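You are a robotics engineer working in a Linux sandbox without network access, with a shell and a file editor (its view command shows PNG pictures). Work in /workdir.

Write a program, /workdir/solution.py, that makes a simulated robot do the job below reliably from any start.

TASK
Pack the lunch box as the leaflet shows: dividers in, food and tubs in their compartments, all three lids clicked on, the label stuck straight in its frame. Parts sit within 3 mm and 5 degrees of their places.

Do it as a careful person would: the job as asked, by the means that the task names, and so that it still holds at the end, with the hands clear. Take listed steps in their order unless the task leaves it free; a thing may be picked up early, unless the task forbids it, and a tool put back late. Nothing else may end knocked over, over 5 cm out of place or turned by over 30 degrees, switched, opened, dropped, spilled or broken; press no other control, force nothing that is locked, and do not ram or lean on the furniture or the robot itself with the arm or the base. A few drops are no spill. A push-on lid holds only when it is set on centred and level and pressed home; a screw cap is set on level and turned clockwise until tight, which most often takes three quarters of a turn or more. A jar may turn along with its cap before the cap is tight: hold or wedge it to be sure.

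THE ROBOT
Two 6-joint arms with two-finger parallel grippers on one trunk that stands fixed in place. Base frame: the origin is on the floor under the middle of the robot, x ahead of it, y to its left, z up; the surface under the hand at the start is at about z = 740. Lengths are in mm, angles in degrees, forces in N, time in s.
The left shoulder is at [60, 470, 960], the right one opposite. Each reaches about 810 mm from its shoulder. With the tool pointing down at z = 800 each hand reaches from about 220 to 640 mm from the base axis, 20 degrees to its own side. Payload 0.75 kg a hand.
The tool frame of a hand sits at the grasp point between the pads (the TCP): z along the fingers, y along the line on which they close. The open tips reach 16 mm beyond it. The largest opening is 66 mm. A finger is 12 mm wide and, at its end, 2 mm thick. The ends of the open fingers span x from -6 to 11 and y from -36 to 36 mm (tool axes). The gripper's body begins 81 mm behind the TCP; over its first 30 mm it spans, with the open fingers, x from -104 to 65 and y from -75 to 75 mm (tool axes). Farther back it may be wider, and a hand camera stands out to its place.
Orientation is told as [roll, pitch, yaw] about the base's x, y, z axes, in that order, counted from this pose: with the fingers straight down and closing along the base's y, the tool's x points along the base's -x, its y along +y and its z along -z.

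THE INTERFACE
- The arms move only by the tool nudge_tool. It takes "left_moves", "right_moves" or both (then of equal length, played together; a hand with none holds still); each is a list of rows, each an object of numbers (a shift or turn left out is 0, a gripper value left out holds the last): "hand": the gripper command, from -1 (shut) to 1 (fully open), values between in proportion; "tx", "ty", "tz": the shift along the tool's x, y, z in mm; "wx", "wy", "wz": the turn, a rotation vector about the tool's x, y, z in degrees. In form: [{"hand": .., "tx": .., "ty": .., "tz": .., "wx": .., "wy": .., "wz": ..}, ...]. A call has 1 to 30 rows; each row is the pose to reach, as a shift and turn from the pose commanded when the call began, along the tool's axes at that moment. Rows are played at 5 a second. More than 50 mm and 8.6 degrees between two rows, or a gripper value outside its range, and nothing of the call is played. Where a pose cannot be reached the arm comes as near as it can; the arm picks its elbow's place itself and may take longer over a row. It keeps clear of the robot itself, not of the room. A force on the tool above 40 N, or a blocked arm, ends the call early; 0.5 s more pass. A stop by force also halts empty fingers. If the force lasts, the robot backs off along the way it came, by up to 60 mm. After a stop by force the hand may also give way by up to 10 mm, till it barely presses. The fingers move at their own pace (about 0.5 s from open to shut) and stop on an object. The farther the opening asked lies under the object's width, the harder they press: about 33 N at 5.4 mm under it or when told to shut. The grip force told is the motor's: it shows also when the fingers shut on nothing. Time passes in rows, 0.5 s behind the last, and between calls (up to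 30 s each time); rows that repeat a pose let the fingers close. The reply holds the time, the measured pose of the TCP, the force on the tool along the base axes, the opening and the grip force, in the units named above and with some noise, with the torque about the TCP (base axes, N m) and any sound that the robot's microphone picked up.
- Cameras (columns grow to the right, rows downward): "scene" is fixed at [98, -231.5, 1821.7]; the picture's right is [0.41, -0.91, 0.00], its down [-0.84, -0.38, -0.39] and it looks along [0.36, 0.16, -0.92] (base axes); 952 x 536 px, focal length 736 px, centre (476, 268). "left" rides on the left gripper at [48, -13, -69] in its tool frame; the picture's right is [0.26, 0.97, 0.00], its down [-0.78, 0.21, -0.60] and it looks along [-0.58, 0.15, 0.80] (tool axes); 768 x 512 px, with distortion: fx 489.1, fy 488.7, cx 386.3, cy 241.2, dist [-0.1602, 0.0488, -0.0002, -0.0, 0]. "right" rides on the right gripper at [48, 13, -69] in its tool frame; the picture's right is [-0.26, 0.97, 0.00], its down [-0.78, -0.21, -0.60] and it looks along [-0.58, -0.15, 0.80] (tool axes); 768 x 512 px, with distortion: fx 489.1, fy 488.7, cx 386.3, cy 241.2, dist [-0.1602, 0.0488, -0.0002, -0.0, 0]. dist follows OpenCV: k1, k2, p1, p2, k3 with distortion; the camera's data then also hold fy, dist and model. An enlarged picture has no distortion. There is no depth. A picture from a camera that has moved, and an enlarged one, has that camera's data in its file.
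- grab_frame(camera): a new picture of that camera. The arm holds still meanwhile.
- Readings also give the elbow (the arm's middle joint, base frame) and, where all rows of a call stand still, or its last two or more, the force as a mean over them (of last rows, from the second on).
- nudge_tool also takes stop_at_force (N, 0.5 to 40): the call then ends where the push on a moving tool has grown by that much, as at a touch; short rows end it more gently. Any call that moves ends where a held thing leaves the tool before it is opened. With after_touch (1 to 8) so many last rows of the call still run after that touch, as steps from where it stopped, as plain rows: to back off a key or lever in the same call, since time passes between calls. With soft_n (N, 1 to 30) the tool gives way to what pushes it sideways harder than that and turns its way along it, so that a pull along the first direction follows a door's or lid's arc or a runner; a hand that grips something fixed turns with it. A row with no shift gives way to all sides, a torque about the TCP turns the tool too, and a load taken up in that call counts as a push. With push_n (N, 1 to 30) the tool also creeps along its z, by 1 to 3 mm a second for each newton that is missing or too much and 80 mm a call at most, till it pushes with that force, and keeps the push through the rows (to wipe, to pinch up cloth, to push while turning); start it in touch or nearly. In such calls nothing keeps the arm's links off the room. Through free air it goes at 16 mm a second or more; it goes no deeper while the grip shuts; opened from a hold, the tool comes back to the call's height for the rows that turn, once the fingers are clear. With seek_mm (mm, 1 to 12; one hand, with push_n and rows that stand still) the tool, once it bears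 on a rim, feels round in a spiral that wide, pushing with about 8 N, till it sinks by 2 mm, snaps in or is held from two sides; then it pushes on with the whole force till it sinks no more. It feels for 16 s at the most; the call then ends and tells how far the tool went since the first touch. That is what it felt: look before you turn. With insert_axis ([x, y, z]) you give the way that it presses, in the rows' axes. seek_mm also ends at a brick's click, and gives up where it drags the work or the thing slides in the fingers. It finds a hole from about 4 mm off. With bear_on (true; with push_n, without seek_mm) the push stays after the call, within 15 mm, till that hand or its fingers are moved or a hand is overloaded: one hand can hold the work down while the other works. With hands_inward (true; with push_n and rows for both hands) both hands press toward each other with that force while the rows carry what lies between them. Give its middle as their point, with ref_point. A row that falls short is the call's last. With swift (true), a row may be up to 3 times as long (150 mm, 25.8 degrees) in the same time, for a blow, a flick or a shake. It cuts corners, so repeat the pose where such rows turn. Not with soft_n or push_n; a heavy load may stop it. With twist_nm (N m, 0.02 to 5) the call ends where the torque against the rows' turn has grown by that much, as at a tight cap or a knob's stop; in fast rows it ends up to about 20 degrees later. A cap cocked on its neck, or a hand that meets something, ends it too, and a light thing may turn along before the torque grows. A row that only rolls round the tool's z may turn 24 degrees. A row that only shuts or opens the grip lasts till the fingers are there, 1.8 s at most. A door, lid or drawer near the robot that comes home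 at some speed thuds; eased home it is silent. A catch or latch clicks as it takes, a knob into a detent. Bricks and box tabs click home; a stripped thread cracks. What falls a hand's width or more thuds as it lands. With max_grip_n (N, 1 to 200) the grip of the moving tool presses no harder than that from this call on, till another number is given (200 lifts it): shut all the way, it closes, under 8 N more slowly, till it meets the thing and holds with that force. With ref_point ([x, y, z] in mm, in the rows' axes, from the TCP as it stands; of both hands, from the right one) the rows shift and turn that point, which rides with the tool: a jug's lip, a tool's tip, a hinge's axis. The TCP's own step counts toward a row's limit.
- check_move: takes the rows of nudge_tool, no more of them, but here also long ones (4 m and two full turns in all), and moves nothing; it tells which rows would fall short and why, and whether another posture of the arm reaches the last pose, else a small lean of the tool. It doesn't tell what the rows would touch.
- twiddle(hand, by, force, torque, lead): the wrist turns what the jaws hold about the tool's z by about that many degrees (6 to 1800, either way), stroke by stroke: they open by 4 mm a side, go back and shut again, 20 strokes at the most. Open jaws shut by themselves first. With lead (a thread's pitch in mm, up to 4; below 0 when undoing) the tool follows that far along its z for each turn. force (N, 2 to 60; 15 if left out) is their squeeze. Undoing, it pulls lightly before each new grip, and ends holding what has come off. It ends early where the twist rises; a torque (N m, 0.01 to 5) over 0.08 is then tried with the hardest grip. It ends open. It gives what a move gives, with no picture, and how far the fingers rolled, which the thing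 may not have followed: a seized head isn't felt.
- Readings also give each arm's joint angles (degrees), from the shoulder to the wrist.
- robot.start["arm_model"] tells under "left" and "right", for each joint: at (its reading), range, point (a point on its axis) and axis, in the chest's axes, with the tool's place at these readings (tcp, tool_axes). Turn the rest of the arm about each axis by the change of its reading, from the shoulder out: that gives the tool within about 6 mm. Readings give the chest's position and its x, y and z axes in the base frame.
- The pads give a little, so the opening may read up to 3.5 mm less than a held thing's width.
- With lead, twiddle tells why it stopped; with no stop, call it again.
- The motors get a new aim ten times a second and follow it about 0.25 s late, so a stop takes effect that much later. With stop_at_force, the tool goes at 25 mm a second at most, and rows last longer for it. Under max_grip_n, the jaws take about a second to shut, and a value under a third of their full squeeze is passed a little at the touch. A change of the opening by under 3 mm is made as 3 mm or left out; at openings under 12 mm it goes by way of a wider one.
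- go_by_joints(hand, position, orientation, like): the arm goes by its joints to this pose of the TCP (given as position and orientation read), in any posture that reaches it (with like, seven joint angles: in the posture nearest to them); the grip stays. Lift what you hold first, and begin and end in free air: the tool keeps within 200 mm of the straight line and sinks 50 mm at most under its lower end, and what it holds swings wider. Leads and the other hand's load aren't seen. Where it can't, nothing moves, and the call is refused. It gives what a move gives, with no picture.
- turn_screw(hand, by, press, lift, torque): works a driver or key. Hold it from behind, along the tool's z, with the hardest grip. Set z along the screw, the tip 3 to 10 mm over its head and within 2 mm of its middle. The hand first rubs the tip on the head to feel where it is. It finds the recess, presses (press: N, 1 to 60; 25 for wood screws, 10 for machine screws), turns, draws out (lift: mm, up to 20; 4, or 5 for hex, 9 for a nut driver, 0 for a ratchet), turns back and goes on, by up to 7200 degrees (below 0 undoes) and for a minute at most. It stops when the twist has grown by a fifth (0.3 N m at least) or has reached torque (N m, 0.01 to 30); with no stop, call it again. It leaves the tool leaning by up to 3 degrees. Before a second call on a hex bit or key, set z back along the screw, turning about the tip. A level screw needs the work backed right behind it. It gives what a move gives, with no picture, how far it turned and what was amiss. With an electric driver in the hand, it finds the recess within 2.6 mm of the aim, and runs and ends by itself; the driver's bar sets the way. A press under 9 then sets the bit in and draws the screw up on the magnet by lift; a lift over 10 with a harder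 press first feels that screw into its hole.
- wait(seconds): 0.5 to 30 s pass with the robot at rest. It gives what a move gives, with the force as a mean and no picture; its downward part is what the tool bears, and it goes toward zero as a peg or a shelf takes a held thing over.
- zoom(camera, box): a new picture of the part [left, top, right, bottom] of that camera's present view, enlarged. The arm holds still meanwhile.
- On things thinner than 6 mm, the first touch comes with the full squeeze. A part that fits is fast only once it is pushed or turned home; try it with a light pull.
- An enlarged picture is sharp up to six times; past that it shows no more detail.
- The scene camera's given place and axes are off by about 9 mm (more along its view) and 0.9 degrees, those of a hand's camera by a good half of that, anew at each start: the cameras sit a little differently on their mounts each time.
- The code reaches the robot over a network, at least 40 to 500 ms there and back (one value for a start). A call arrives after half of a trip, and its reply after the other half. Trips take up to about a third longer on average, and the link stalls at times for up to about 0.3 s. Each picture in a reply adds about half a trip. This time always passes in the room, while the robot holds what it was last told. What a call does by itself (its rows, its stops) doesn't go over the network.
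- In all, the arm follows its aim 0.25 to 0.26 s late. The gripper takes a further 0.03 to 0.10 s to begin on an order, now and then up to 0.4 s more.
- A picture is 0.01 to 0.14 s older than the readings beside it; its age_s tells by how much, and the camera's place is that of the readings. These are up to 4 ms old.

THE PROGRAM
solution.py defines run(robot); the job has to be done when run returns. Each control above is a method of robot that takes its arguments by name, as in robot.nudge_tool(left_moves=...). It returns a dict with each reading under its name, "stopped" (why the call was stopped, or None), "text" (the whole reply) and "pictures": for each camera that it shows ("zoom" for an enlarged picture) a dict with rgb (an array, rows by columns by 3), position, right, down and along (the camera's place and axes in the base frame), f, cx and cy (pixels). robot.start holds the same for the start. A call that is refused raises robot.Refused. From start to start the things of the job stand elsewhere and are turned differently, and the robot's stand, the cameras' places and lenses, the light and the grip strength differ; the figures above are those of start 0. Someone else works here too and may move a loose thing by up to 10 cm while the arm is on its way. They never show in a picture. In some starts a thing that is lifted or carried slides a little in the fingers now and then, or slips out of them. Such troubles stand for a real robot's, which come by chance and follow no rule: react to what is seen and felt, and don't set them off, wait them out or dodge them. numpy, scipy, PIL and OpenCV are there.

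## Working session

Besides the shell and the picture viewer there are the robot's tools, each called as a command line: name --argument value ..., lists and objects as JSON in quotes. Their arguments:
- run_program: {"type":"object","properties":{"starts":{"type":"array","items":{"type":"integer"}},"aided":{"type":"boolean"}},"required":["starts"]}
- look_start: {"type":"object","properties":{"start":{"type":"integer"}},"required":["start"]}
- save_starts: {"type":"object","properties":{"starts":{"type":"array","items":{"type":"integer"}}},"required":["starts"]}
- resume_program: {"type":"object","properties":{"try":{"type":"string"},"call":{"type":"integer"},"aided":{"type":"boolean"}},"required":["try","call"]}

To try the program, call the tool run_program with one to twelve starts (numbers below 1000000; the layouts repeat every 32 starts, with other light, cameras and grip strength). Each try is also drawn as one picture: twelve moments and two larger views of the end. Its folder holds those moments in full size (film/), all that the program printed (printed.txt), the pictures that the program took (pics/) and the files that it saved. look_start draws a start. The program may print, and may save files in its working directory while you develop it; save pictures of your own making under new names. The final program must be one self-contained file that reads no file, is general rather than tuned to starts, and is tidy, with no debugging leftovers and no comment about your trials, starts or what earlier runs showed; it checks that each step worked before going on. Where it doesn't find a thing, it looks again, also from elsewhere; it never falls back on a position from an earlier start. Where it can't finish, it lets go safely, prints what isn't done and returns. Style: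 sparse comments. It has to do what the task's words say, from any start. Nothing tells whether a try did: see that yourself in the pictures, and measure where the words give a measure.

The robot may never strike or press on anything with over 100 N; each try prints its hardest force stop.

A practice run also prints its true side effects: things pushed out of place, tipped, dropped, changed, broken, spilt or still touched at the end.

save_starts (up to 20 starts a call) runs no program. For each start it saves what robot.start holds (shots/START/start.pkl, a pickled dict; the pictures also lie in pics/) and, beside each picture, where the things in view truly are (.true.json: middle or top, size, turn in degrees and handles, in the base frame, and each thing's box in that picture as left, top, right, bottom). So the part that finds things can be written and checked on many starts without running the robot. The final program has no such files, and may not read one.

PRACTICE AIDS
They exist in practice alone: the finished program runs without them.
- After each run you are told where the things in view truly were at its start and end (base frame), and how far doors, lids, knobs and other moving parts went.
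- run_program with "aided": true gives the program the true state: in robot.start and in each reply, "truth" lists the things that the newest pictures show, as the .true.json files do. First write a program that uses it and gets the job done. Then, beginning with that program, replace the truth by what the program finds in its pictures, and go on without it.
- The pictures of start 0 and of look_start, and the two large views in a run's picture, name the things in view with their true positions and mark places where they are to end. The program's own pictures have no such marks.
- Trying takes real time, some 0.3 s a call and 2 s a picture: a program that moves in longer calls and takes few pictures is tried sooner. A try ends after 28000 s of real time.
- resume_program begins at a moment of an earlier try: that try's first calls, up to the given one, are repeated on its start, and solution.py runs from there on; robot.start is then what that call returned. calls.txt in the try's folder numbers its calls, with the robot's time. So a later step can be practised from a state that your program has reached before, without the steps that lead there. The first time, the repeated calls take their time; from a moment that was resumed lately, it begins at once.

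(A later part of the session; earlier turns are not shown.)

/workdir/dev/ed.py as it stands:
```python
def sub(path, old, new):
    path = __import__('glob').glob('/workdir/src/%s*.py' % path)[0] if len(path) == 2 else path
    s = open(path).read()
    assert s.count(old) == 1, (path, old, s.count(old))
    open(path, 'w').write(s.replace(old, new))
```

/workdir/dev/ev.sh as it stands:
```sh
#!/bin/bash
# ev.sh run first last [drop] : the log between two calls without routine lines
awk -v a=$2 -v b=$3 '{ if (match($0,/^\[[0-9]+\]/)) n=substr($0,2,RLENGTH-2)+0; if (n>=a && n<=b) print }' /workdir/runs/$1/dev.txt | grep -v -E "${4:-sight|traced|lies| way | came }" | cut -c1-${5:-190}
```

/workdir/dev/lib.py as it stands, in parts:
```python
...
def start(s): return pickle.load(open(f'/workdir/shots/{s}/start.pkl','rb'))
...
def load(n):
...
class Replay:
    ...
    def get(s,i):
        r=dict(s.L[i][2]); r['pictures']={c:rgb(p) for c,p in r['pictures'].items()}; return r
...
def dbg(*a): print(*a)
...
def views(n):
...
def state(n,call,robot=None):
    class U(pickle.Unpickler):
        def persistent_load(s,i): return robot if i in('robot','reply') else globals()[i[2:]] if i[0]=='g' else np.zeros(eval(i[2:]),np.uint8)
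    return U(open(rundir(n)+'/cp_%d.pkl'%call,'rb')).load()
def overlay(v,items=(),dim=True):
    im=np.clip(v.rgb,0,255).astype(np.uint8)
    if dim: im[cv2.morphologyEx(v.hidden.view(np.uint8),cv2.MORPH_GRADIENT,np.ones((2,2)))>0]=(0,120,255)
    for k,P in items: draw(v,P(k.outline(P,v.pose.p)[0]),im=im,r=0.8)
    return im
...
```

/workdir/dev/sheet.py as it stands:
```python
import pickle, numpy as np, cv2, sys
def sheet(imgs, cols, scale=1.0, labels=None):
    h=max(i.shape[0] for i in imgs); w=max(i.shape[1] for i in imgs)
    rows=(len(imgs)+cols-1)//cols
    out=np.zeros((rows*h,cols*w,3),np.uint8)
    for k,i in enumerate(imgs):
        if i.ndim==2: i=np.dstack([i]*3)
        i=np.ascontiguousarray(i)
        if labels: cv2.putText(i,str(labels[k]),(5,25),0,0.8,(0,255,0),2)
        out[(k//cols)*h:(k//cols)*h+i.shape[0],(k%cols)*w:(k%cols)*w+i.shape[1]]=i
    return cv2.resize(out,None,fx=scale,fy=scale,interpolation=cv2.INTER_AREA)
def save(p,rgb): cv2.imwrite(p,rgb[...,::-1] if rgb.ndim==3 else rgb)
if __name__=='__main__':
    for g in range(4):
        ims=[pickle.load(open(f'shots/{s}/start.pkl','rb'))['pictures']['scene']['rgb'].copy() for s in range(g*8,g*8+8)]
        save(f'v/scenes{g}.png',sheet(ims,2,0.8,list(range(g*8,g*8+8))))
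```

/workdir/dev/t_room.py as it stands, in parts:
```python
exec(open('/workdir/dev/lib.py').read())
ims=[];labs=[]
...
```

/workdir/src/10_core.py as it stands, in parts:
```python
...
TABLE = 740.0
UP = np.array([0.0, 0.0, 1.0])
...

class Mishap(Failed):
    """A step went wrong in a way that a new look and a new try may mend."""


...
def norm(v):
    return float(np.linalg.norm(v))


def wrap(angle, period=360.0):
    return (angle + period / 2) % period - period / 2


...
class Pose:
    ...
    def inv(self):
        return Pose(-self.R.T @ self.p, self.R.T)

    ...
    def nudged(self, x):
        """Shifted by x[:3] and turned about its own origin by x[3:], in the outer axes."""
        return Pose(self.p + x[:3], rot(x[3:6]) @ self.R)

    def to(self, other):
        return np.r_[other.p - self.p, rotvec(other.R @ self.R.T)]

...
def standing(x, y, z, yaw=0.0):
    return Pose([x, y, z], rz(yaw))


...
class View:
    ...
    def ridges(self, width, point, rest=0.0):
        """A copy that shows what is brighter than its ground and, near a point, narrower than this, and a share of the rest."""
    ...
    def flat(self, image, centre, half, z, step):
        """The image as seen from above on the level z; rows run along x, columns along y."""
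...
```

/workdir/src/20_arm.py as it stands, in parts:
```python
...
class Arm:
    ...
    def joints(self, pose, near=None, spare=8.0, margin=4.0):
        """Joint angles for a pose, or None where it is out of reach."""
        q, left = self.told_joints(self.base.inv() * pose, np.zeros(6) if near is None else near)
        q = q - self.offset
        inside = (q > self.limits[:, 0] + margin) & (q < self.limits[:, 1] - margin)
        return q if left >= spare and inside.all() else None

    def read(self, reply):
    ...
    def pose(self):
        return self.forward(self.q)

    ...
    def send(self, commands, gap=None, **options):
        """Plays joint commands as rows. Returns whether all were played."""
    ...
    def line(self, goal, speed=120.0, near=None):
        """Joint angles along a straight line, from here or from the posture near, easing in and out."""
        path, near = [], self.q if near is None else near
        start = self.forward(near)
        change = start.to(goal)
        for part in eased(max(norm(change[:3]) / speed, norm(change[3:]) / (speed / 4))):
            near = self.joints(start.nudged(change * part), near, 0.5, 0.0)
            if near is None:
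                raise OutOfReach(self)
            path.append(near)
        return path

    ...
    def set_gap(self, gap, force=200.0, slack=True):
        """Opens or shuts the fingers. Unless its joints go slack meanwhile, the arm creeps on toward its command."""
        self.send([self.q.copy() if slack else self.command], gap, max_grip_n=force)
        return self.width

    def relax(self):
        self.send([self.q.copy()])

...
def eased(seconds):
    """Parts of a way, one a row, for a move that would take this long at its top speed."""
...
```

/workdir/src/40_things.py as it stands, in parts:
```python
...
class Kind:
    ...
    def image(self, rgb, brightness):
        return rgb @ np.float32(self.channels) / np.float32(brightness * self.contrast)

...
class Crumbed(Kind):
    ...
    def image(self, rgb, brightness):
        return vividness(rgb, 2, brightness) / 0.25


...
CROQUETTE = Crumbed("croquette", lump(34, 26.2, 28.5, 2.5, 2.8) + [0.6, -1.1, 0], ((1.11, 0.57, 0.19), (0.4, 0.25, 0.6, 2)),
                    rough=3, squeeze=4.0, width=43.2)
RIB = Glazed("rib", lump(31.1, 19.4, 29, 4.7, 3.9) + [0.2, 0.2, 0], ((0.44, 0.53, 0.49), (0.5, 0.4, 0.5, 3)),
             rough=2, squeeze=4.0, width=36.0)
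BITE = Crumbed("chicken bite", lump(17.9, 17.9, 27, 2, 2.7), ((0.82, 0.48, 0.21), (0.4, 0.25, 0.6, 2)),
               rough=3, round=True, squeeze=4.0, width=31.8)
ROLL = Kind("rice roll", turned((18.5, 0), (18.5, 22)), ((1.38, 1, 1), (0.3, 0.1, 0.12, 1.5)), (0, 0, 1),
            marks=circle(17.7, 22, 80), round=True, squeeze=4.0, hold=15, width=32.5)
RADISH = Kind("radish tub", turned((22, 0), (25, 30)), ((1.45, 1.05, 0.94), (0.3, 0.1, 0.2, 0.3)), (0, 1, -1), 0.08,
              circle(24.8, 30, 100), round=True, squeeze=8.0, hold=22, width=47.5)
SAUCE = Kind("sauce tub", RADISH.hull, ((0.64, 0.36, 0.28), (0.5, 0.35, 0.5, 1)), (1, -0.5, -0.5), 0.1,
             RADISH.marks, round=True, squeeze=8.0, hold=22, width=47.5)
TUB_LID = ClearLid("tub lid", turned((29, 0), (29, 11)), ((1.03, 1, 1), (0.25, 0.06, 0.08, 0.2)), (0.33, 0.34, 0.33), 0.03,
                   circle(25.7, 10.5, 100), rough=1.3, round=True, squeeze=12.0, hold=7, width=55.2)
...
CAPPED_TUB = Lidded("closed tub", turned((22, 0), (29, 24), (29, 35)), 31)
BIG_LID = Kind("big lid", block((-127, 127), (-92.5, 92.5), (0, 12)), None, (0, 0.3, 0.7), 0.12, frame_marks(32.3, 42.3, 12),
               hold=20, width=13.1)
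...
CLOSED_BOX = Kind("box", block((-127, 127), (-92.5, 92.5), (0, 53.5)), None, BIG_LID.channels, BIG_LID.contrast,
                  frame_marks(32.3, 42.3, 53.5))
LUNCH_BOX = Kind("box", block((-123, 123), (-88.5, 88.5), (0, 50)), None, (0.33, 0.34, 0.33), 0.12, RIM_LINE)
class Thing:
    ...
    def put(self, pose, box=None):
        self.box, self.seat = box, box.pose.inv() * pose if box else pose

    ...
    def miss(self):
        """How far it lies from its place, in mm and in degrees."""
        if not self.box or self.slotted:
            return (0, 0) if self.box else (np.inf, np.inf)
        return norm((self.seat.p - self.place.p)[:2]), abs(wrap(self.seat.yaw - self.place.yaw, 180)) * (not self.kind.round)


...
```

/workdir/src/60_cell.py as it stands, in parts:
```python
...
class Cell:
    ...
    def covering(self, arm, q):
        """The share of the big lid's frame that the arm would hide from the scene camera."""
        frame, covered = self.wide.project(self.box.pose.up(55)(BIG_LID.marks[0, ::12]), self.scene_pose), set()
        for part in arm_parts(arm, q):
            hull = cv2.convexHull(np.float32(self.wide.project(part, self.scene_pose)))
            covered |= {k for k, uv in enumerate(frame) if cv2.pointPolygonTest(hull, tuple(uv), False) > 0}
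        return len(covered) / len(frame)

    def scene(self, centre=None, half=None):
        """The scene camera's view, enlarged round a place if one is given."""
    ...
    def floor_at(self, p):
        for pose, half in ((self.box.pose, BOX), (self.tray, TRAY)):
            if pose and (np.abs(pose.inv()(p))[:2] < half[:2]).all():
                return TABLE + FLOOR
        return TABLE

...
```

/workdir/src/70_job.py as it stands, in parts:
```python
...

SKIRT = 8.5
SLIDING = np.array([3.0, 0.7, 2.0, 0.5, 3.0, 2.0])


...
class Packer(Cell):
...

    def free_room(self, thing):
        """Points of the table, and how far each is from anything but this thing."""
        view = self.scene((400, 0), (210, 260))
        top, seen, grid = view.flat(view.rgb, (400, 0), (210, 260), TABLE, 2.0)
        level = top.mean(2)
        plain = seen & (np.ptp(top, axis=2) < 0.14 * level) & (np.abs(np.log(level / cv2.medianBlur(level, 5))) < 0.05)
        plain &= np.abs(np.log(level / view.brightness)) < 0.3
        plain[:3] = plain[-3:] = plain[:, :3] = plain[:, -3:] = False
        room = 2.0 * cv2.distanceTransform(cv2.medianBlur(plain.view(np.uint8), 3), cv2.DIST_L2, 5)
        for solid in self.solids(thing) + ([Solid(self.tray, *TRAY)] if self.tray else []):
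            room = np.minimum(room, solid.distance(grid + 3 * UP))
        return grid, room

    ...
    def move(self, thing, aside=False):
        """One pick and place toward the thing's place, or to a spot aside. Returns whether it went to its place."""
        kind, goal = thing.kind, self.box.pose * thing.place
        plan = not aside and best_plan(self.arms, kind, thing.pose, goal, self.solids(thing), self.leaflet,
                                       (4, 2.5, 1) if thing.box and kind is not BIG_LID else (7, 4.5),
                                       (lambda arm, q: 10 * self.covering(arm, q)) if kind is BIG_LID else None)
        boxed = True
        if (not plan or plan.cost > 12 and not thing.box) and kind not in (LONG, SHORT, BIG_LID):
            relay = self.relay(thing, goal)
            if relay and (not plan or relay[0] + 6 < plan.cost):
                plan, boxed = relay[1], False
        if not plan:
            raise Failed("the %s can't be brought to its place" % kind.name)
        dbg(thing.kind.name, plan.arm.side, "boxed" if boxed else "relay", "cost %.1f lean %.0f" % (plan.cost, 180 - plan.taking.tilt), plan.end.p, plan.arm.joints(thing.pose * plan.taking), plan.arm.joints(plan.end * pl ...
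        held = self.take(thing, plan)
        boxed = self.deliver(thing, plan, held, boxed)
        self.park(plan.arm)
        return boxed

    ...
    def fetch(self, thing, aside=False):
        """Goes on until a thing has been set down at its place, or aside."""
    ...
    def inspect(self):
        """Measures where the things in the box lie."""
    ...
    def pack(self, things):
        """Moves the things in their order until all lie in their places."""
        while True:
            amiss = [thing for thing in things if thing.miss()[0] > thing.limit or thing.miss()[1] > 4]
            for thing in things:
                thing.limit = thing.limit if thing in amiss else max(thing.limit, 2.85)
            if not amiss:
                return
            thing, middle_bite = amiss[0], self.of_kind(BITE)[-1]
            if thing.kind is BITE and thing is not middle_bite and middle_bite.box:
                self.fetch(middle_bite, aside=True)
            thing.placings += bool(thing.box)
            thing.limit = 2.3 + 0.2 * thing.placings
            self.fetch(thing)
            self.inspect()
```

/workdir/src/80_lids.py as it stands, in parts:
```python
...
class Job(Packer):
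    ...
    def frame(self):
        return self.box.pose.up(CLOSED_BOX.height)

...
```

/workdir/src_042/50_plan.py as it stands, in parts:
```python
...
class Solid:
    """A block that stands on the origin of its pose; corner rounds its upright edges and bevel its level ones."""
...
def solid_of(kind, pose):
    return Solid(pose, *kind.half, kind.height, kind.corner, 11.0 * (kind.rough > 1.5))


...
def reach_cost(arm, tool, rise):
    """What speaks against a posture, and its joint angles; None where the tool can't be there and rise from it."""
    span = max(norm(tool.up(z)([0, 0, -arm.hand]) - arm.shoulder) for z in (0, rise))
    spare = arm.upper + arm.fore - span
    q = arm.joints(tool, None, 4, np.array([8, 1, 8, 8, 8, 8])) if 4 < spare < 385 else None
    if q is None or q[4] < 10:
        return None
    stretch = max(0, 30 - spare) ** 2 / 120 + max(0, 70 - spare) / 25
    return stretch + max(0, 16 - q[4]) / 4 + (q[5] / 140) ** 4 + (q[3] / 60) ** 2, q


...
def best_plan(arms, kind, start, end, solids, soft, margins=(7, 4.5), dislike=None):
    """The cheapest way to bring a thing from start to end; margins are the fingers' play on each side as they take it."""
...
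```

View /workdir/v/a.png

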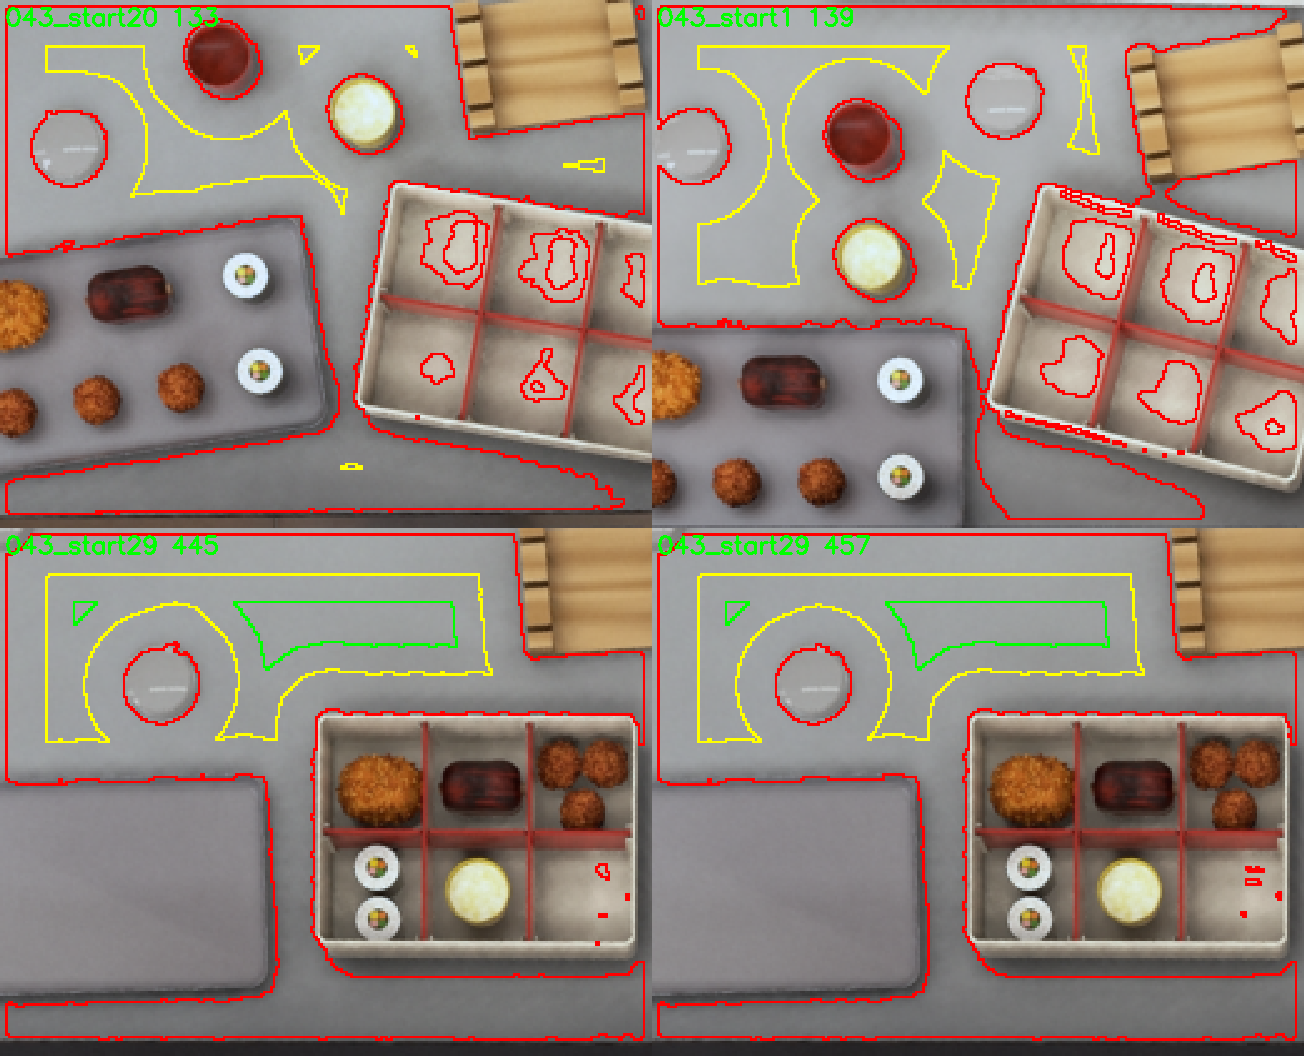

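```bash
cd /workdir && cat > /tmp/e3.py <<'EOF'
exec(open('dev/ed.py').read())
sub('20', '''        """Opens or shuts the fingers. Unless its joints go slack meanwhile, the arm creeps on toward its command."""
        self.send([self.q.copy() if slack else self.command], gap, max_grip_n=force)
''', '''        """Opens or shuts the fingers. Unless its joints go slack first, the arm creeps on toward its command."""
        if slack:
            self.relax()
        self.send([self.command], gap, max_grip_n=force)
''')
sub('20', '''        change = start.to(goal)
        for part in eased(max(norm(change[:3]) / speed, norm(change[3:]) / (speed / 4))):
            near = self.joints(start.nudged(change * part), near, 0.5, 0.0)
''', '''        change = start.to(goal)
        for part in eased(max(norm(change[:3]) / speed, norm(change[3:]) / (speed / 4))):
            near = self.joints(start.nudged(change * part), near, 0.5 if part > 0.999 else -3.0, 0.0)
''')
sub('50', '''    stretch = max(0, 30 - spare) ** 2 / 120 + max(0, 70 - spare) / 25
''', '''    stretch = max(0, 14 - spare) ** 2 / 8 + max(0, 30 - spare) ** 2 / 120 + max(0, 70 - spare) / 25
''')
s = open('src/70_job.py').read()
a, b = s.index('    def free_room('), s.index('        dbg(thing.kind.name, plan.arm.side')
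s = s[:a] + '''    def free_room(self):
        """Points of the table and the tray, and how far each is from anything that isn't a known loose thing."""
        centre, half = (440, 50), (250, 370)
        view = self.scene(centre, half)
        top, seen, grid = view.flat(view.rgb, centre, half, TABLE, 2.0)
        level = top.mean(2)
        plain = seen & (np.ptp(top, axis=2) < 0.14 * level) & (np.abs(np.log(level / cv2.medianBlur(level, 5))) < 0.05)
        plain &= np.abs(np.log(level / view.brightness)) < 0.35
        for thing in self.things:
            if thing.pose and thing.kind in SMALL:
                plain |= solid_of(thing.kind, thing.pose).distance(grid + 15 * UP) < 22
        plain[:3] = plain[-3:] = plain[:, :3] = plain[:, -3:] = False
        room = 2.0 * cv2.distanceTransform(cv2.medianBlur(plain.view(np.uint8), 3), cv2.DIST_L2, 5)
        return grid, np.minimum(room, solid_of(LUNCH_BOX, self.box.pose).distance(grid + 15 * UP))

    def relay(self, thing, goal, solids, ground, aside):
        """The cost of going by way of a free spot, and the plan to that spot."""
        kind, (grid, room), best = thing.kind, ground, (np.inf, None)
        for solid in solids:
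            room = np.minimum(room, solid.distance(grid + 8 * UP))
        reach = np.array([np.linalg.norm((grid - arm.shoulder)[..., :2], axis=-1) for arm in self.arms])
        distances = [norm((thing.pose.p - arm.shoulder)[:2]) for arm in self.arms]
        # The best spots are in easy reach of both hands; a far thing may first have to be drawn nearer to one.
        wishes = [(np.abs(reach.max(0) - 560), False)] * 6
        if min(distances) > 640 or aside:
            wishes += [(np.abs(reach[np.argmin(distances)] - 580), True)] * 4
        barred = (room < kind.half[1] + 7) | (np.linalg.norm(grid - thing.pose.p, axis=-1) < 100 * aside)
        cramped = 3 * np.maximum(kind.half[0] + 30 - room, 0) + 1e4 * barred
        for unease, roundabout in wishes:
            index = np.unravel_index((unease + cramped).argmin(), room.shape)
            if cramped[index] >= 1e4 or best[0] < 8:
                break
            for yaw in (0,) if kind.round else range(0, 180, 30):
                spot = standing(*grid[index][:2], self.floor_at(grid[index]), yaw)
                if Solid(spot, *kind.half, 10, kind.corner).distance(grid[room < 1] + 5 * UP).min(initial=9) < 6:
                    continue
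                second = best_plan(self.arms, kind, spot, goal, solids, self.leaflet)
                rest = second.cost if second else 14 if roundabout and (aside or unease[index] < 40) else np.inf
                first = rest < best[0] and best_plan(self.arms, kind, thing.pose, spot, solids, self.leaflet)
                if first and first.cost + rest < best[0]:
                    best = (first.cost + rest, first)
            cramped[np.linalg.norm(grid - grid[index], axis=-1) < 30] = 2e4
        return best

    def choose(self, thing, aside, ground, without=None):
        """The plan for a thing's next move, what it costs with what must follow, and whether it ends in the box."""
        kind, goal, solids = thing.kind, self.box.pose * thing.place, self.solids(thing, without)
        plan = not aside and best_plan(self.arms, kind, thing.pose, goal, solids, self.leaflet,
                                       (4, 2.5, 1) if thing.box and kind is not BIG_LID else (7, 4.5),
                                       (lambda arm, q: 10 * self.covering(arm, q)) if kind is BIG_LID else None)
        cost = plan.cost if plan else np.inf
        if kind in SMALL and (not plan or cost > 12 and not thing.box):
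            detour, first = self.relay(thing, goal, solids, ground(), aside)
            if detour + 6 < cost:
                return first, detour, False
        return plan, cost, True

    def in_the_way(self, thing, ground):
        """A neighbour without which a thing could be moved, or one that takes up the room between the hands."""
        def distance(other):
            return min(norm(other.pose.p - thing.pose.p), 50 + norm(other.pose.p[:2] - [440, 0]) + 100 * bool(other.box))

        others = [other for other in self.things if other is not thing and other.pose and other.kind in SMALL]
        options = [(self.choose(thing, False, ground, other)[1], k, other)
                   for k, other in enumerate(sorted(others, key=distance)[:4])]
        return next((other for cost, _, other in sorted(options) if cost < np.inf and self.choose(other, True, ground)[0]), None)

    def move(self, thing, aside=False):
        """One pick and place toward the thing's place, or to a spot aside. Returns whether it went to its place."""
        kind, ground = thing.kind, functools.lru_cache(self.free_room)
        plan, _, boxed = self.choose(thing, aside, ground)
        if not plan:
            neighbour = not aside and self.in_the_way(thing, ground)
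            if not neighbour:
                raise Stuck("the %s can't be brought to its place" % kind.name)
            self.fetch(neighbour, aside=True)
            return False
''' + s[b:]
open('src/70_job.py', 'w').write(s)
sub('70', '''SKIRT = 8.5
''', '''SKIRT = 8.5
SMALL = (CROQUETTE, RIB, BITE, ROLL, RADISH, SAUCE, TUB_LID, CAPPED_TUB)
''')
sub('10', '''class Mishap(Failed):''', '''class Stuck(Failed):
    """No hand gets at a thing."""


class Mishap(Failed):''')
sub('70', '''            if thing.kind is BITE and thing is not middle_bite and middle_bite.box:
                self.fetch(middle_bite, aside=True)
            thing.placings += bool(thing.box)
            thing.limit = 2.3 + 0.2 * thing.placings
            self.fetch(thing)
            self.inspect()''', '''            thing.placings += bool(thing.box)
            thing.limit = 2.3 + 0.2 * thing.placings
            try:
                if thing.kind is BITE and thing is not middle_bite and middle_bite.box:
                    self.fetch(middle_bite, aside=True)
                self.fetch(thing)
            except Stuck:
                if thing.miss()[0] > 10:
                    raise
                thing.limit = np.inf
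            self.inspect()''')
sub('70', '''if thing.miss()[0] > thing.limit or thing.miss()[1] > 4]''', '''if max(thing.miss()[0], 0.7 * thing.miss()[1]) > thing.limit]''')
EOF
python3 /tmp/e3.py && cat > dev/t_choose.py <<'EOF'
exec(open('/workdir/dev/lib.py').read())
import time
for n,cp,call,kind in [a.split(':') for a in sys.argv[1:]]:
    c=state(n,int(cp)); V=views(n); v=V[int(call)]; c.scene=lambda *a:v
    t=[t for t in c.things if t.kind.name.startswith(kind) and not t.box][0]
    if not t.pose: t.put(standing(392.4,22.4,740,-1))
    g=functools.lru_cache(c.free_room); t0=time.time(); p,cost,boxed=c.choose(t,False,g)
    print(n,kind,t.pose.p,cost,boxed,p and (p.arm.side,p.cost,p.end.p,p.end.yaw,180-p.taking.tilt),'%.1fs'%(time.time()-t0))
    if not p:
        o=c.in_the_way(t,g); print('  way',o and (o.kind.name,o.pose.p),'%.1fs'%(time.time()-t0))
        if o:
            p,cost,boxed=c.choose(o,True,g); print('  ',cost,p.arm.side,p.cost,p.end.p); o.put(p.end)
            p,cost,boxed=c.choose(t,False,g); print('  ',cost,boxed,p and (p.arm.side,p.cost,p.end.p))
EOF
python3 dev/t_choose.py 043_start20:131:133:croq 043_start1:137:139:croq 043_start29:443:445:sauce 043_start1:175:178:croq
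```

```text
043_start20 croq [356.23 250.99 744.  ] 38.50282096617509 False ('left', np.float64(6.628561564803469), array([488.,  38., 740.]), 59.99999999999999, 7.8043898904377045) 3.6s
043_start1 croq [299.51 249.81 744.  ] 17.65308198421063 False ('left', np.float64(4.126258928862921), array([420.,  10., 740.]), 29.999999999999996, 6.0) 4.6s
043_start29 sauce [711.14 227.56 740.  ] 22.060079107261863 False ('left', np.float64(15.040893834906594), array([278.,  84., 744.]), -104.99999999999999, 35.0) 8.5s
043_start1 croq [392.4  22.4 740. ] inf True None 15.8s
  way ('radish tub', array([396.19,  77.53, 740.  ])) 88.6s
   3.220549416660308 left 0.9948603411547186 [226. -42. 740.]
   12.602034716952645 True ('right', np.float64(12.602034716952645), array([392.17, -91.64, 744.  ]))
```

```bash
cd /workdir && cat > /tmp/e4.py <<'EOF'
exec(open('dev/ed.py').read())
sub('70', '''    def in_the_way(self, thing, ground):
        """A neighbour without which a thing could be moved, or one that takes up the room between the hands."""''',
'''    def in_the_way(self, thing, ground, most):
        """A neighbour, or something between the hands, without which a thing could be moved for less than most."""''')
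sub('70', '''if cost < np.inf and self.choose(other, True, ground)[0]), None)''', '''if cost < most and self.choose(other, True, ground)[0]), None)''')
sub('70', '''        plan, _, boxed = self.choose(thing, aside, ground)
        if not plan:
            neighbour = not aside and self.in_the_way(thing, ground)
            if not neighbour:
                raise Stuck("the %s can't be brought to its place" % kind.name)
            self.fetch(neighbour, aside=True)
            return False
''', '''        plan, cost, boxed = self.choose(thing, aside, ground)
        neighbour = cost > 30 and not aside and self.in_the_way(thing, ground, cost - 14)
        if neighbour:
            self.fetch(neighbour, aside=True)
            return False
        if not plan:
            raise Stuck("the %s can't be brought to its place" % kind.name)
''')
sub('70', 'thing.limit = np.inf', 'thing.limit = 10')
sub('70', '0.7 * thing.miss()[1]', '0.62 * thing.miss()[1]')
sub('70', 'if thing.miss()[0] > 10:', 'if thing.miss()[0] > 10 or thing.miss()[1] > 16:')
EOF
python3 /tmp/e4.py; sed -i 's/if not p:/if cost>30:/; s/c.in_the_way(t,g)/c.in_the_way(t,g,cost-14)/' dev/t_choose.py; python3 dev/t_choose.py 043_start20:131:133:croq; bash dev/ev.sh 043_start15 655 690 "lies|traced| way | came |lower" 170;  bash dev/ev.sh 043_start17 415 423 "lies|traced| way | came " 170; grep -n -B3 -A12 refused runs/043_start17/dev.txt | cut -c1-330
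```

```text
043_start20 croq [356.23 250.99 744.  ] 38.50282096617509 False ('left', np.float64(6.628561564803469), array([488.,  38., 740.]), 59.99999999999999, 7.8043898904377045) 3.7s
  way ('rice roll', array([385.28,  58.19, 744.  ])) 18.5s
   5.863159754804338 left 2.8066904506184116 [232. -62. 740.]
   22.17009208783824 False ('left', np.float64(1.1781727992188697), array([374.,  70., 744.]))
[655]       press 10 [ 0.31 -0.24  1.06  0.04  0.06  0.01] [ 1.5  1.1 15.3]
[656]       press 15 [ 0.22 -0.17  0.96 -0.04 -0.    0.01] [ 2.1  1.7 21.1]
== checkpoint 659 t 1373.5
[660]       sight box [ 350.07 -241.53  740.  ] -90.5 score 1 fit 1.00 vis 1.00 [([360.0, -242.0, 765.0], -91.0, 0)]
[661] label plan (np.float64(0.04639548074476452), 0) (25, 60)
[666]    label [-1.74 -1.96  1.84 -0.3  -0.19 -0.05] fit 0.98 vis 0.82 [([531.0, -526.0, 815.0], -59.0, 0)]
[669]    pinch [-0.95  0.04 -0.63 -0.06 -0.04  0.37] 15.1 [([531.0, -526.0, 816.0], -59.0, 0)]
[671]    pinched [-0.14 -0.97  0.27  0.14 -0.16  0.17] 0.0 [([532.0, -526.0, 820.0], -59.0, 0)]
[677]       frame [ 0.   -0.13  1.38] 0.0 fit 0.45 vis 0.28
[677]    mishap the frame isn't where it was
== checkpoint 678 t 1410.0
[679]       sight box [ 350.07 -241.53  740.  ] -90.5 score 1 fit 1.00 vis 1.00 [([360.0, -242.0, 765.0], -91.0, 0)]
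[683]       frame [-1.58 -0.09 -1.62] -0.1 fit 0.62 vis 0.37
[686]       frame [-0.69  0.07 -1.25] -0.1 fit 0.47 vis 0.34
[686]       band [-1.42  9.35  0.  ] 0.3 tilt 7 fit 1.00 vis 0.78 [([373.0, -240.0, 811.0], -91.0, 26)] [([360.0, -242.0, 765.0], -91.0, 0)]
[690]       frame [ 2.05 -0.09  3.57] 0.0 fit 0.61 vis 0.34
[690]       band [-1.64 -1.94  0.  ] -1.0 tilt 13 fit 1.00 vis 0.75 [([365.0, -241.0, 813.0], -92.0, 30)] [([360.0, -242.0, 765.0], -91.0, 0)]
[416]    trim [-0.09 -0.21 -0.37 -0.04  0.03  0.  ] 19 27
[420]       lower [-1.4  -1.99 -2.75 -0.4   0.16  0.37] [-1.1 -1.1  2.1]
[421]       lower [ 1.04  4.47  4.96  0.86 -0.07 -0.2 ] [-4.9 -6.8  6.4]
[423]       sight box [ 374.38 -128.45  740.  ] -92.1 score 1 fit 0.99 vis 1.00 [([374.0, -124.0, 765.0], -92.0, 0)]
764-[678]    label [-3.02  1.01  0.88  0.1  -0.35 -0.29] fit 0.99 vis 0.83 [([506.0, -368.0, 815.0], -100.0, 0)]
765-[684]    pinch [-2.31 -1.61 -3.66 -0.4   0.69 -0.15] 15.0 [([506.0, -368.0, 815.0], -100.0, 0)]
766-[686]    pinched [-0.   -0.86  0.33 -0.6  -0.41 -0.03] 0.0 [([508.0, -368.0, 824.0], -100.0, 0)]
767:   <refused> go_by_joints it found no way there; nothing moved {'hand': 'right', 'position': [385.74848586116747, -136.26058035420277, 901.143717859946], 'orientation': [-27.26359454952126, -27.103575914041397, 97.24221328064442], 'like': [44.621156147850215, 9.731660248527797, 0.0, 118.6862067223864, 10.282441758565708, 14.
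768-[690]       came [-1.42 -1.49 -5.06 -0.93  0.23 -0.16]
769-[691]       frame [-0.79 -0.53 -0.02] 0.1 fit 0.78 vis 0.63
770-[697]       frame [ 0.19 -0.03  0.12] -0.1 fit 0.81 vis 0.61
771-[697]       band [-3.43  2.29  0.  ] -0.2 tilt 15 fit 0.98 vis 0.85 [([383.0, -122.0, 813.0], -92.0, 32)] [([373.0, -125.0, 765.0], -92.0, 0)]
772-[701]       frame [-0.07  0.03 -0.02] 0.0 fit 0.83 vis 0.63
773-[701]       band [-0.73  0.76  0.  ] -0.3 tilt 13 fit 1.00 vis 0.85 [([381.0, -125.0, 812.0], -92.0, 31)] [([373.0, -125.0, 765.0], -92.0, 0)]
774-[703]       frame [ 0.61  0.   -0.4 ] 0.0 fit 0.58 vis 0.65
775-[703]       band [-0.1   0.79  0.  ] 0.4 tilt 0 fit 1.00 vis 0.86 [([379.0, -126.0, 803.0], -92.0, 0)] [([372.0, -126.0, 765.0], -92.0, 0)]
776-[706]       came [-2.1   2.13 -1.62  0.08  0.47  0.21]
777-[715]       sight box [ 373.06 -130.48  740.  ] -92.1 score 1 fit 1.00 vis 1.00 [([372.0, -126.0, 765.0], -92.0, 0)]
778-[715]       frame [ 0.15  0.77 -2.03] 0.0 fit 1.00 vis 1.00
779-[715]       band [-0.01  0.85  0.  ] 0.3 tilt 1 fit 1.00 vis 1.00 [([373.0, -126.0, 793.0], -92.0, 0)] [([372.0, -126.0, 765.0], -92.0, 0)]
```

```bash
cd /workdir && cat > /tmp/t.py <<'EOF'
exec(open('/workdir/dev/lib.py').read())
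n='043_start15'; V=views(n); c=state(n,678); ims=[]
for k in (677,683,686):
    v=V[k]; ims.append(overlay(v,[(CLOSED_BOX,c.box.pose)])); r=v.ridges(6,c.frame().p); im=CLOSED_BOX.image(r.rgb,r.brightness); ims.append(np.uint8(np.clip(np.dstack([im]*3)*60,0,255)))
save('v/a.png',sheet(ims,2,0.7,[str(k) for k in (677,677,683,683,686,686)]))
EOF
python3 /tmp/t.py; bash dev/ev.sh 043_start15 690 740 "lies|traced| way | came |lower" 170
```

```text
[690]       frame [ 2.05 -0.09  3.57] 0.0 fit 0.61 vis 0.34
[690]       band [-1.64 -1.94  0.  ] -1.0 tilt 13 fit 1.00 vis 0.75 [([365.0, -241.0, 813.0], -92.0, 30)] [([360.0, -242.0, 765.0], -91.0, 0)]
[693]       frame [-0.16 -0.02 -0.28] -0.0 fit 0.63 vis 0.34
[693]       band [ 0.95 -1.8   0.  ] 0.4 tilt 16 fit 1.00 vis 0.75 [([366.0, -243.0, 814.0], -90.0, 33)] [([360.0, -242.0, 765.0], -91.0, 0)]
[698]       frame [ 0.14 -0.02  0.23] -0.1 fit 0.62 vis 0.34
[698]       band [-0.08  0.    0.  ] 0.3 tilt 14 fit 1.00 vis 0.75 [([367.0, -242.0, 814.0], -90.0, 32)] [([360.0, -242.0, 765.0], -91.0, 0)]
[700]       frame [ 1.08 -0.09  1.81] -0.0 fit 0.43 vis 0.40
[700]       band [1.53 5.86 0.  ] -0.6 tilt 2 fit 1.00 vis 0.79 [([366.0, -243.0, 805.0], -91.0, 1)] [([360.0, -242.0, 765.0], -91.0, 0)]
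[703]       frame [ 0.08 -0.21  1.81] -0.1 fit 0.73 vis 0.49
[706]       frame [-0.02 -0.   -0.03] -0.0 fit 0.70 vis 0.40
[706]       band [-0.72  1.22  0.  ] 0.3 tilt 18 fit 1.00 vis 0.75 [([369.0, -241.0, 815.0], -91.0, 34)] [([360.0, -242.0, 765.0], -91.0, 0)]
[708]       frame [-0.11  0.03 -0.19] 0.0 fit 0.73 vis 0.41
[708]       band [ 0.56 -3.28  0.  ] -1.0 tilt 20 fit 1.00 vis 0.75 [([365.0, -243.0, 815.0], -91.0, 34)] [([360.0, -242.0, 765.0], -91.0, 0)]
[710]       frame [-0.26  0.12 -0.21] 0.3 fit 0.70 vis 0.45
[710]       band [ 0.77 -2.28  0.  ] -0.5 tilt 1 fit 1.00 vis 0.76 [([363.0, -243.0, 807.0], -90.0, 10)] [([360.0, -242.0, 765.0], -91.0, 0)]
[713]       frame [-1.02 -0.32 -0.78] -0.1 fit 0.85 vis 0.58
[716]       frame [ 1.25 -0.14  2.36] 0.0 fit 0.81 vis 0.44
[716]       band [-1.89 -2.44  0.  ] -0.1 tilt 23 fit 1.00 vis 0.75 [([366.0, -240.0, 816.0], -91.0, 37)] [([359.0, -242.0, 765.0], -91.0, 0)]
[722]       frame [-0.05 -0.03 -0.09] -0.0 fit 0.79 vis 0.44
[722]       band [ 0.9  -3.09  0.  ] 0.3 tilt 19 fit 1.00 vis 0.76 [([364.0, -243.0, 815.0], -90.0, 34)] [([359.0, -242.0, 765.0], -91.0, 0)]
[724]       frame [ 1.14 -0.08  2.33] 0.2 fit 0.78 vis 0.49
[724]       band [ 1.29 -1.05  0.  ] -0.2 tilt 4 fit 1.00 vis 0.78 [([363.0, -243.0, 806.0], -91.0, 2)] [([359.0, -242.0, 765.0], -91.0, 0)]
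[735]       sight box [ 349.73 -241.78  740.  ] -90.5 score 1 fit 1.00 vis 1.00 [([359.0, -242.0, 765.0], -91.0, 0)]
[735]       frame [ 0.18  0.19 -1.15] 0.0 fit 1.00 vis 1.00
[735]       band [ 1.53 -1.93  0.  ] 0.1 tilt 0 fit 1.00 vis 1.00 [([358.0, -243.0, 794.0], -91.0, 0)] [([359.0, -242.0, 765.0], -91.0, 0)]
DONE
real 1900 s, cpu 158 s, sim 1516.0
```

View /workdir/v/a.png

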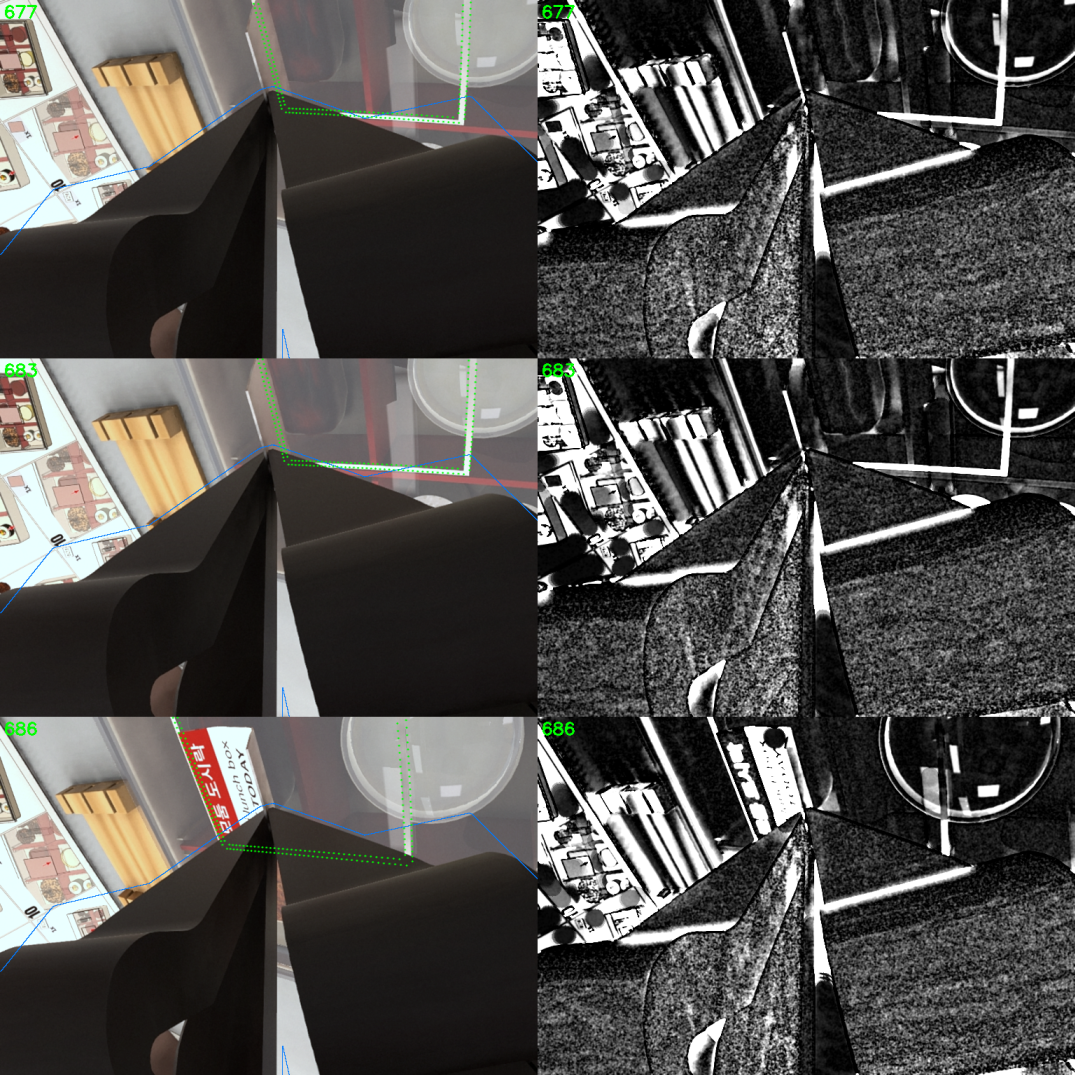

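```bash
cd /workdir && cat > dev/score.py <<'EOF'
exec(open('/workdir/dev/lib.py').read())
import re
W={'long divider':[(0,0)],'short divider':[(-40,0),(40,0)],'small croquette':[(-80,43)],'glazed rib':[(0,43)],'chicken bite':[(61,61.5),(100,61.5),(80.5,25)],
 'rice roll slice':[(-80,-63),(-80,-23)],'radish tub':[(0,-43)],'sauce tub':[(80,-43)],'round tub lid':[(0,-43),(80,-43)],'lunch box label':[(0,0)]}
def score(T):
    b=[t for t in T if 'cream' in t['name']][0]; ins=[t for t in T if t['name'] in W]
    def errs(yaw,c):
        B=standing(*c,0,yaw); out=[]
        for t in ins:
            p=B.inv()(t['centre'])[:2]; e=min((p-w for w in np.array(W[t['name']],float)),key=norm); out.append(e)
        return np.array(out)
    yaw=min((b['yaw'],b['yaw']+180),key=lambda y:np.abs(errs(y,b['centre'][:2])).sum())
    ys=[wrap(t['yaw']-yaw,90) for t in ins if 'divider' in t['name']]+[0,0]; yaw+=np.clip(np.mean(ys),-.5,.5)
    E=errs(yaw,b['centre'][:2]); txt=[]
    for t,e in zip(ins,E):
        a=wrap(t['yaw']-yaw,90) if any(w in t['name'] for w in('croq','rib','label','divider')) else 0
        if norm(e)>2.0 or abs(a)>3 or t.get('tilt',0)>2 or 'label' in t['name']: txt.append('%s %.1f(%.1f,%.1f) a%.0f t%s z%d'%(t['name'].split()[-1],norm(e),*e,a,t.get('tilt'),t['centre'][2]))
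    return len(ins),txt
if __name__=='__main__':
  for d in sorted(glob.glob('/workdir/runs/%03d_*'%int(sys.argv[1]))):
    n=os.path.basename(d); txt=open(d+'/dev.txt').read()
    if 'DONE' not in txt: print(n,'not done'); continue
    T=[r['truth'] for _,_,r in load(n) if r.get('truth') and r['pictures']][-1]
    print(n,'landings',len(re.findall(r'\]       band .* tilt [0-4] ',txt))-1,*score(T))
EOF
python3 dev/score.py 43; python3 dev/score.py 42
```

```text
043_start1 not done
043_start12 landings 3 15 ['rib 2.5(-2.5,0.1) a1 t0 z758', 'tub 2.1(0.4,-2.0) a0 t0 z759', 'label 1.0(-0.0,-1.0) a0 t0 z793', 'lid 2.1(0.4,-2.0) a0 t0 z773']
043_start15 landings 3 15 ['bite 2.3(-0.1,2.3) a0 t0 z758', 'tub 3.8(3.7,0.1) a0 t0 z759', 'tub 2.8(2.8,0.4) a0 t0 z759', 'label 1.4(1.0,-1.0) a0 t0 z794', 'lid 2.8(2.8,0.4) a0 t0 z773', 'lid 3.8(3.7,0.1) a0 t0 z773']
043_start17 landings 1 15 ['label 1.0(-0.0,1.0) a0 t0 z793']
043_start20 not done
043_start23 landings 1 15 ['label 1.4(-1.2,-0.8) a0 t0 z793']
043_start28 landings 1 15 ['slice 2.2(-0.8,-2.0) a0 t0 z755', 'bite 2.1(-2.0,0.7) a0 t0 z758', 'label 0.0(0.0,0.0) a1 t0 z793']
043_start29 not done
043_start37 landings 1 15 ['slice 2.3(2.3,0.5) a0 t0 z755', 'label 1.0(1.0,-0.1) a0 t0 z793']
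043_start5 landings 1 15 ['label 2.0(2.0,-0.1) a1 t0 z793']
043_start6 landings 1 15 ['tub 3.2(-0.3,-3.2) a0 t0 z759', 'label 1.0(1.0,-0.1) a0 t0 z793', 'lid 3.2(-0.3,-3.2) a0 t0 z773']
043_start9 landings 4 15 ['slice 3.2(2.9,-1.4) a0 t0 z755', 'tub 3.8(3.8,0.1) a0 t0 z759', 'label 1.0(-1.0,-0.2) a0 t0 z793', 'lid 3.8(3.8,0.1) a0 t0 z773']
042_start12 not done
042_start16 landings 1 15 ['rib 2.0(-2.0,-0.0) a0 t0 z758', 'label 1.0(-1.0,-0.1) a0 t0 z793']
042_start17 not done
042_start2 landings 1 15 ['rib 2.3(2.1,1.0) a0 t0 z758', 'tub 3.3(3.1,-0.9) a0 t0 z759', 'label 1.0(1.0,-0.1) a0 t0 z793', 'lid 3.3(3.1,-0.9) a0 t0 z773']
042_start23 not done
042_start26 landings 2 15 ['bite 2.3(-0.6,-2.2) a0 t0 z758', 'label 2.0(0.6,-1.9) a0 t0 z794']
042_start28 not done
042_start29 not done
042_start3 landings 2 15 ['rib 2.3(2.3,-0.1) a-1 t0 z758', 'tub 2.1(1.0,-1.9) a0 t0 z759', 'label 1.0(1.0,0.2) a0 t0 z793', 'lid 2.1(1.0,-1.9) a0 t0 z773']
042_start37 not done
042_start46 landings 1 15 ['bite 3.1(-2.2,2.3) a0 t0 z758', 'label 1.4(-1.1,0.9) a0 t0 z794']
042_start8 landings 1 15 ['bite 2.0(-2.0,0.5) a0 t0 z758', 'label 1.0(-1.0,-0.2) a0 t0 z793']
```

```bash
cd /workdir && for r in 043_start15 043_start6 043_start9 042_start2; do echo == $r; grep -E "lies (radish|sauce|closed)|lid lies|\] (tub lid|closed tub|big lid|sauce tub|radish tub) (left|right)|<call.*snap" runs/$r/dev.txt | sed "s/('true', array(//; s/\[ *[-0-9. ]*\] \[ *[-0-9. ]*\] \[ *[-0-9. ]*\]$//" | cut -c1-130 | tail -n 24; done
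```

```text
== 043_start15
[428] radish tub left relay cost 6.6 lean 30 
[442] radish tub right boxed cost 2.6 lean 0 
[461]    lies radish tub True [0.66 0.24] 75.0 [0.6, 0. , 0. ]), -45, 0)
[463] sauce tub left relay cost 4.3 lean 20 
[469]    lies radish tub True [0.66 0.24] 75.0 [0.6, 0. , 0. ]), -45, 0)
[472] sauce tub left relay cost 5.0 lean 20 
[486] sauce tub right boxed cost 5.7 lean 0 
[514]    lies radish tub True [0.65 0.25] 75.0 [0.6, 0. , 0. ]), -45, 0)
[514]    lies sauce tub True [-0.71  0.57] 60.0 [-0.4,  0. ,  0. ]), -42, 0)
[516] tub lid left relay cost 6.3 lean 10 
[534] tub lid right boxed cost 6.4 lean 10 
[561]    lid lies True [  1.12  -0.67  -0.     0.     0.   -15.  ] [ 0.9, -1.2, -0. ]), -15, 0)
   <call 568 t=1209.3> None ['heard: snap']
[572]    lies closed tub True [ 1.88 -0.43] 60.0 
[572]    lies sauce tub True [-0.72  0.57] 60.0 [-0.4,  0. ,  0. ]), -42, 0)
[574] tub lid left relay cost 6.3 lean 10 
[590] tub lid right boxed cost 7.6 lean 10 
[616]    lid lies True [  0.09  -0.44  -0.     0.    -0.   -15.  ] [ 0.3, -0.5, -0. ]), -2, 0)
   <call 623 t=1308.5> None ['heard: snap']
[627]    lies closed tub True [ 1.89 -0.42] 60.0 
[627]    lies closed tub True [ 0.14 -0.12] 45.0 
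[628] big lid right boxed cost 2.7 lean 0 
   <call 646 t=1351.5> None ['heard: snap']
[647]    lid lies True [-5.29  1.26 -0.   -0.    0.   -0.16] 
== 043_start6
[387] radish tub left relay cost 11.7 lean 40 
[396] radish tub left relay cost 11.7 lean 40 
[411] radish tub right boxed cost 6.0 lean 10 
[430]    lies radish tub True [-0.42  0.85] 75.0 [-1.,  1.,  0.]), -76, 0)
[432] sauce tub left relay cost 7.3 lean 30 
[452] sauce tub right boxed cost 8.9 lean 10 
[474]    lies radish tub True [-0.44  0.95] 75.0 [-0.7, -0. ,  0. ]), -75, 0)
[474]    lies sauce tub True [-0.02 -0.65] -60.0 [-0.7, -1.1,  0. ]), 54, 0)
[476] tub lid left relay cost 7.2 lean 20 
[493] tub lid right boxed cost 8.3 lean 10 
[535]    lid lies True [-0.13  1.17  0.    0.    0.    0.  ] [-0.2,  1. , -0. ]), -20, 0)
   <call 543 t=995.4> None ['heard: snap']
[547]    lies closed tub True [0.4  1.38] 75.0 
[547]    lies sauce tub True [-0.01 -0.65] -60.0 [-0.7, -1.1,  0. ]), 54, 0)
[549] tub lid left relay cost 7.5 lean 20 
[565] tub lid right boxed cost 10.7 lean 10 
[586]    lid lies True [ 0.62 -0.39  0.    0.    0.   -0.  ] [ 0.4, -0.5, -0. ]), -27, 0)
   <call 595 t=1083.0> None ['heard: snap']
[599]    lies closed tub True [0.39 1.38] 75.0 
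[599]    lies closed tub True [ 1.28 -2.22] -60.0 
[600] big lid right boxed cost 2.7 lean 0 
[625]    lid lies True [ 6.41  0.23 -0.   -0.   -0.    0.38] 
   <call 634 t=1140.7> None ['heard: snap']
== 043_start9
[414] radish tub left boxed cost 13.1 lean 10 
[440]    lies radish tub True [1.4  0.66] 75.0 [1.6, 0.7, 0. ]), 32, 0)
[442] sauce tub left relay cost 1.6 lean 0 
[455] sauce tub right boxed cost 3.0 lean 0 
[468]    lies radish tub True [1.41 0.66] 75.0 [1.6, 0.7, 0. ]), 32, 0)
[469] sauce tub right boxed cost 3.0 lean 0 
[486]    lies radish tub True [1.37 0.67] 75.0 [1.6, 0.7, 0. ]), 32, 0)
[486]    lies sauce tub True [0.01 0.36] 30.0 [0.7, 0.1, 0. ]), 70, 0)
[488] tub lid left boxed cost 12.3 lean 20 
[514]    lid lies True [  0.67  -0.17  -0.     0.     0.   -15.  ] [ 1.2,  0.2, -0. ]), 39, 0)
   <call 526 t=1113.4> None ['heard: snap']
[530]    lies closed tub True [2.57 0.72] 60.0 
[530]    lies sauce tub True [0.02 0.36] 30.0 [0.7, 0.1, 0. ]), 70, 0)
[532] tub lid left relay cost 3.0 lean 0 
[547] tub lid right boxed cost 3.8 lean 0 
[568]    lid lies True [ 0.63 -0.64 -0.   -0.    0.   60.  ] [ 0.7, -0.3, -0. ]), -21, 0)
   <call 576 t=1207.4> None ['heard: snap']
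[580]    lies closed tub True [2.58 0.72] 60.0 
[580]    lies closed tub True [ 1.2  -0.71] -90.0 
[581] big lid right boxed cost 3.6 lean 0 
[601]    lid lies True [-0.55  1.21 -0.   -0.   -0.    0.14] 
   <call 616 t=1273.7> None ['heard: snap']
== 042_start2
[384] radish tub left relay cost 1.0 lean 10 
[400] radish tub right boxed cost 2.6 lean 0 
[419]    lies radish tub True [ 0. -0.] 45.0 [-1.1, -0. ,  0. ]), -42, 0)
[421] sauce tub left relay cost 1.5 lean 10 
[435] sauce tub right boxed cost 3.7 lean 0 
[455]    lies radish tub True [0.   0.01] 45.0 [-1.1, -0. ,  0. ]), -42, 0)
[455]    lies sauce tub True [ 1.18 -0.9 ] 45.0 [ 0. , -1.8,  0. ]), 28, 0)
[457] tub lid left relay cost 5.7 lean 10 
[473] tub lid right boxed cost 2.9 lean 0 
[501]    lid lies True [ 0.72 -0.2   0.   -0.    0.    0.  ] [-0.1, -0.1, -0. ]), -30, 0)
   <call 510 t=1244.5> None ['heard: snap']
[514]    lies closed tub True [ 0.63 -0.07] 45.0 
[514]    lies sauce tub True [ 1.19 -0.91] 45.0 [ 0. , -1.8,  0. ]), 28, 0)
[516] tub lid right boxed cost 12.8 lean 20 
[535]    lid lies True [-0.51  0.77  0.   -0.    0.   90.  ] [-1.1,  0.1, -0. ]), -75, 0)
   <call 544 t=1324.2> None ['heard: snap']
[548]    lies closed tub True [ 0.64 -0.07] 45.0 
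[548]    lies closed tub True [ 2.08 -0.82] -45.0 
[549] big lid right boxed cost 3.1 lean 0 
[571]    lid lies True [ 1.79 -1.4  -0.   -0.    0.    0.4 ] 
   <call 581 t=1402.1> None ['heard: snap']
```

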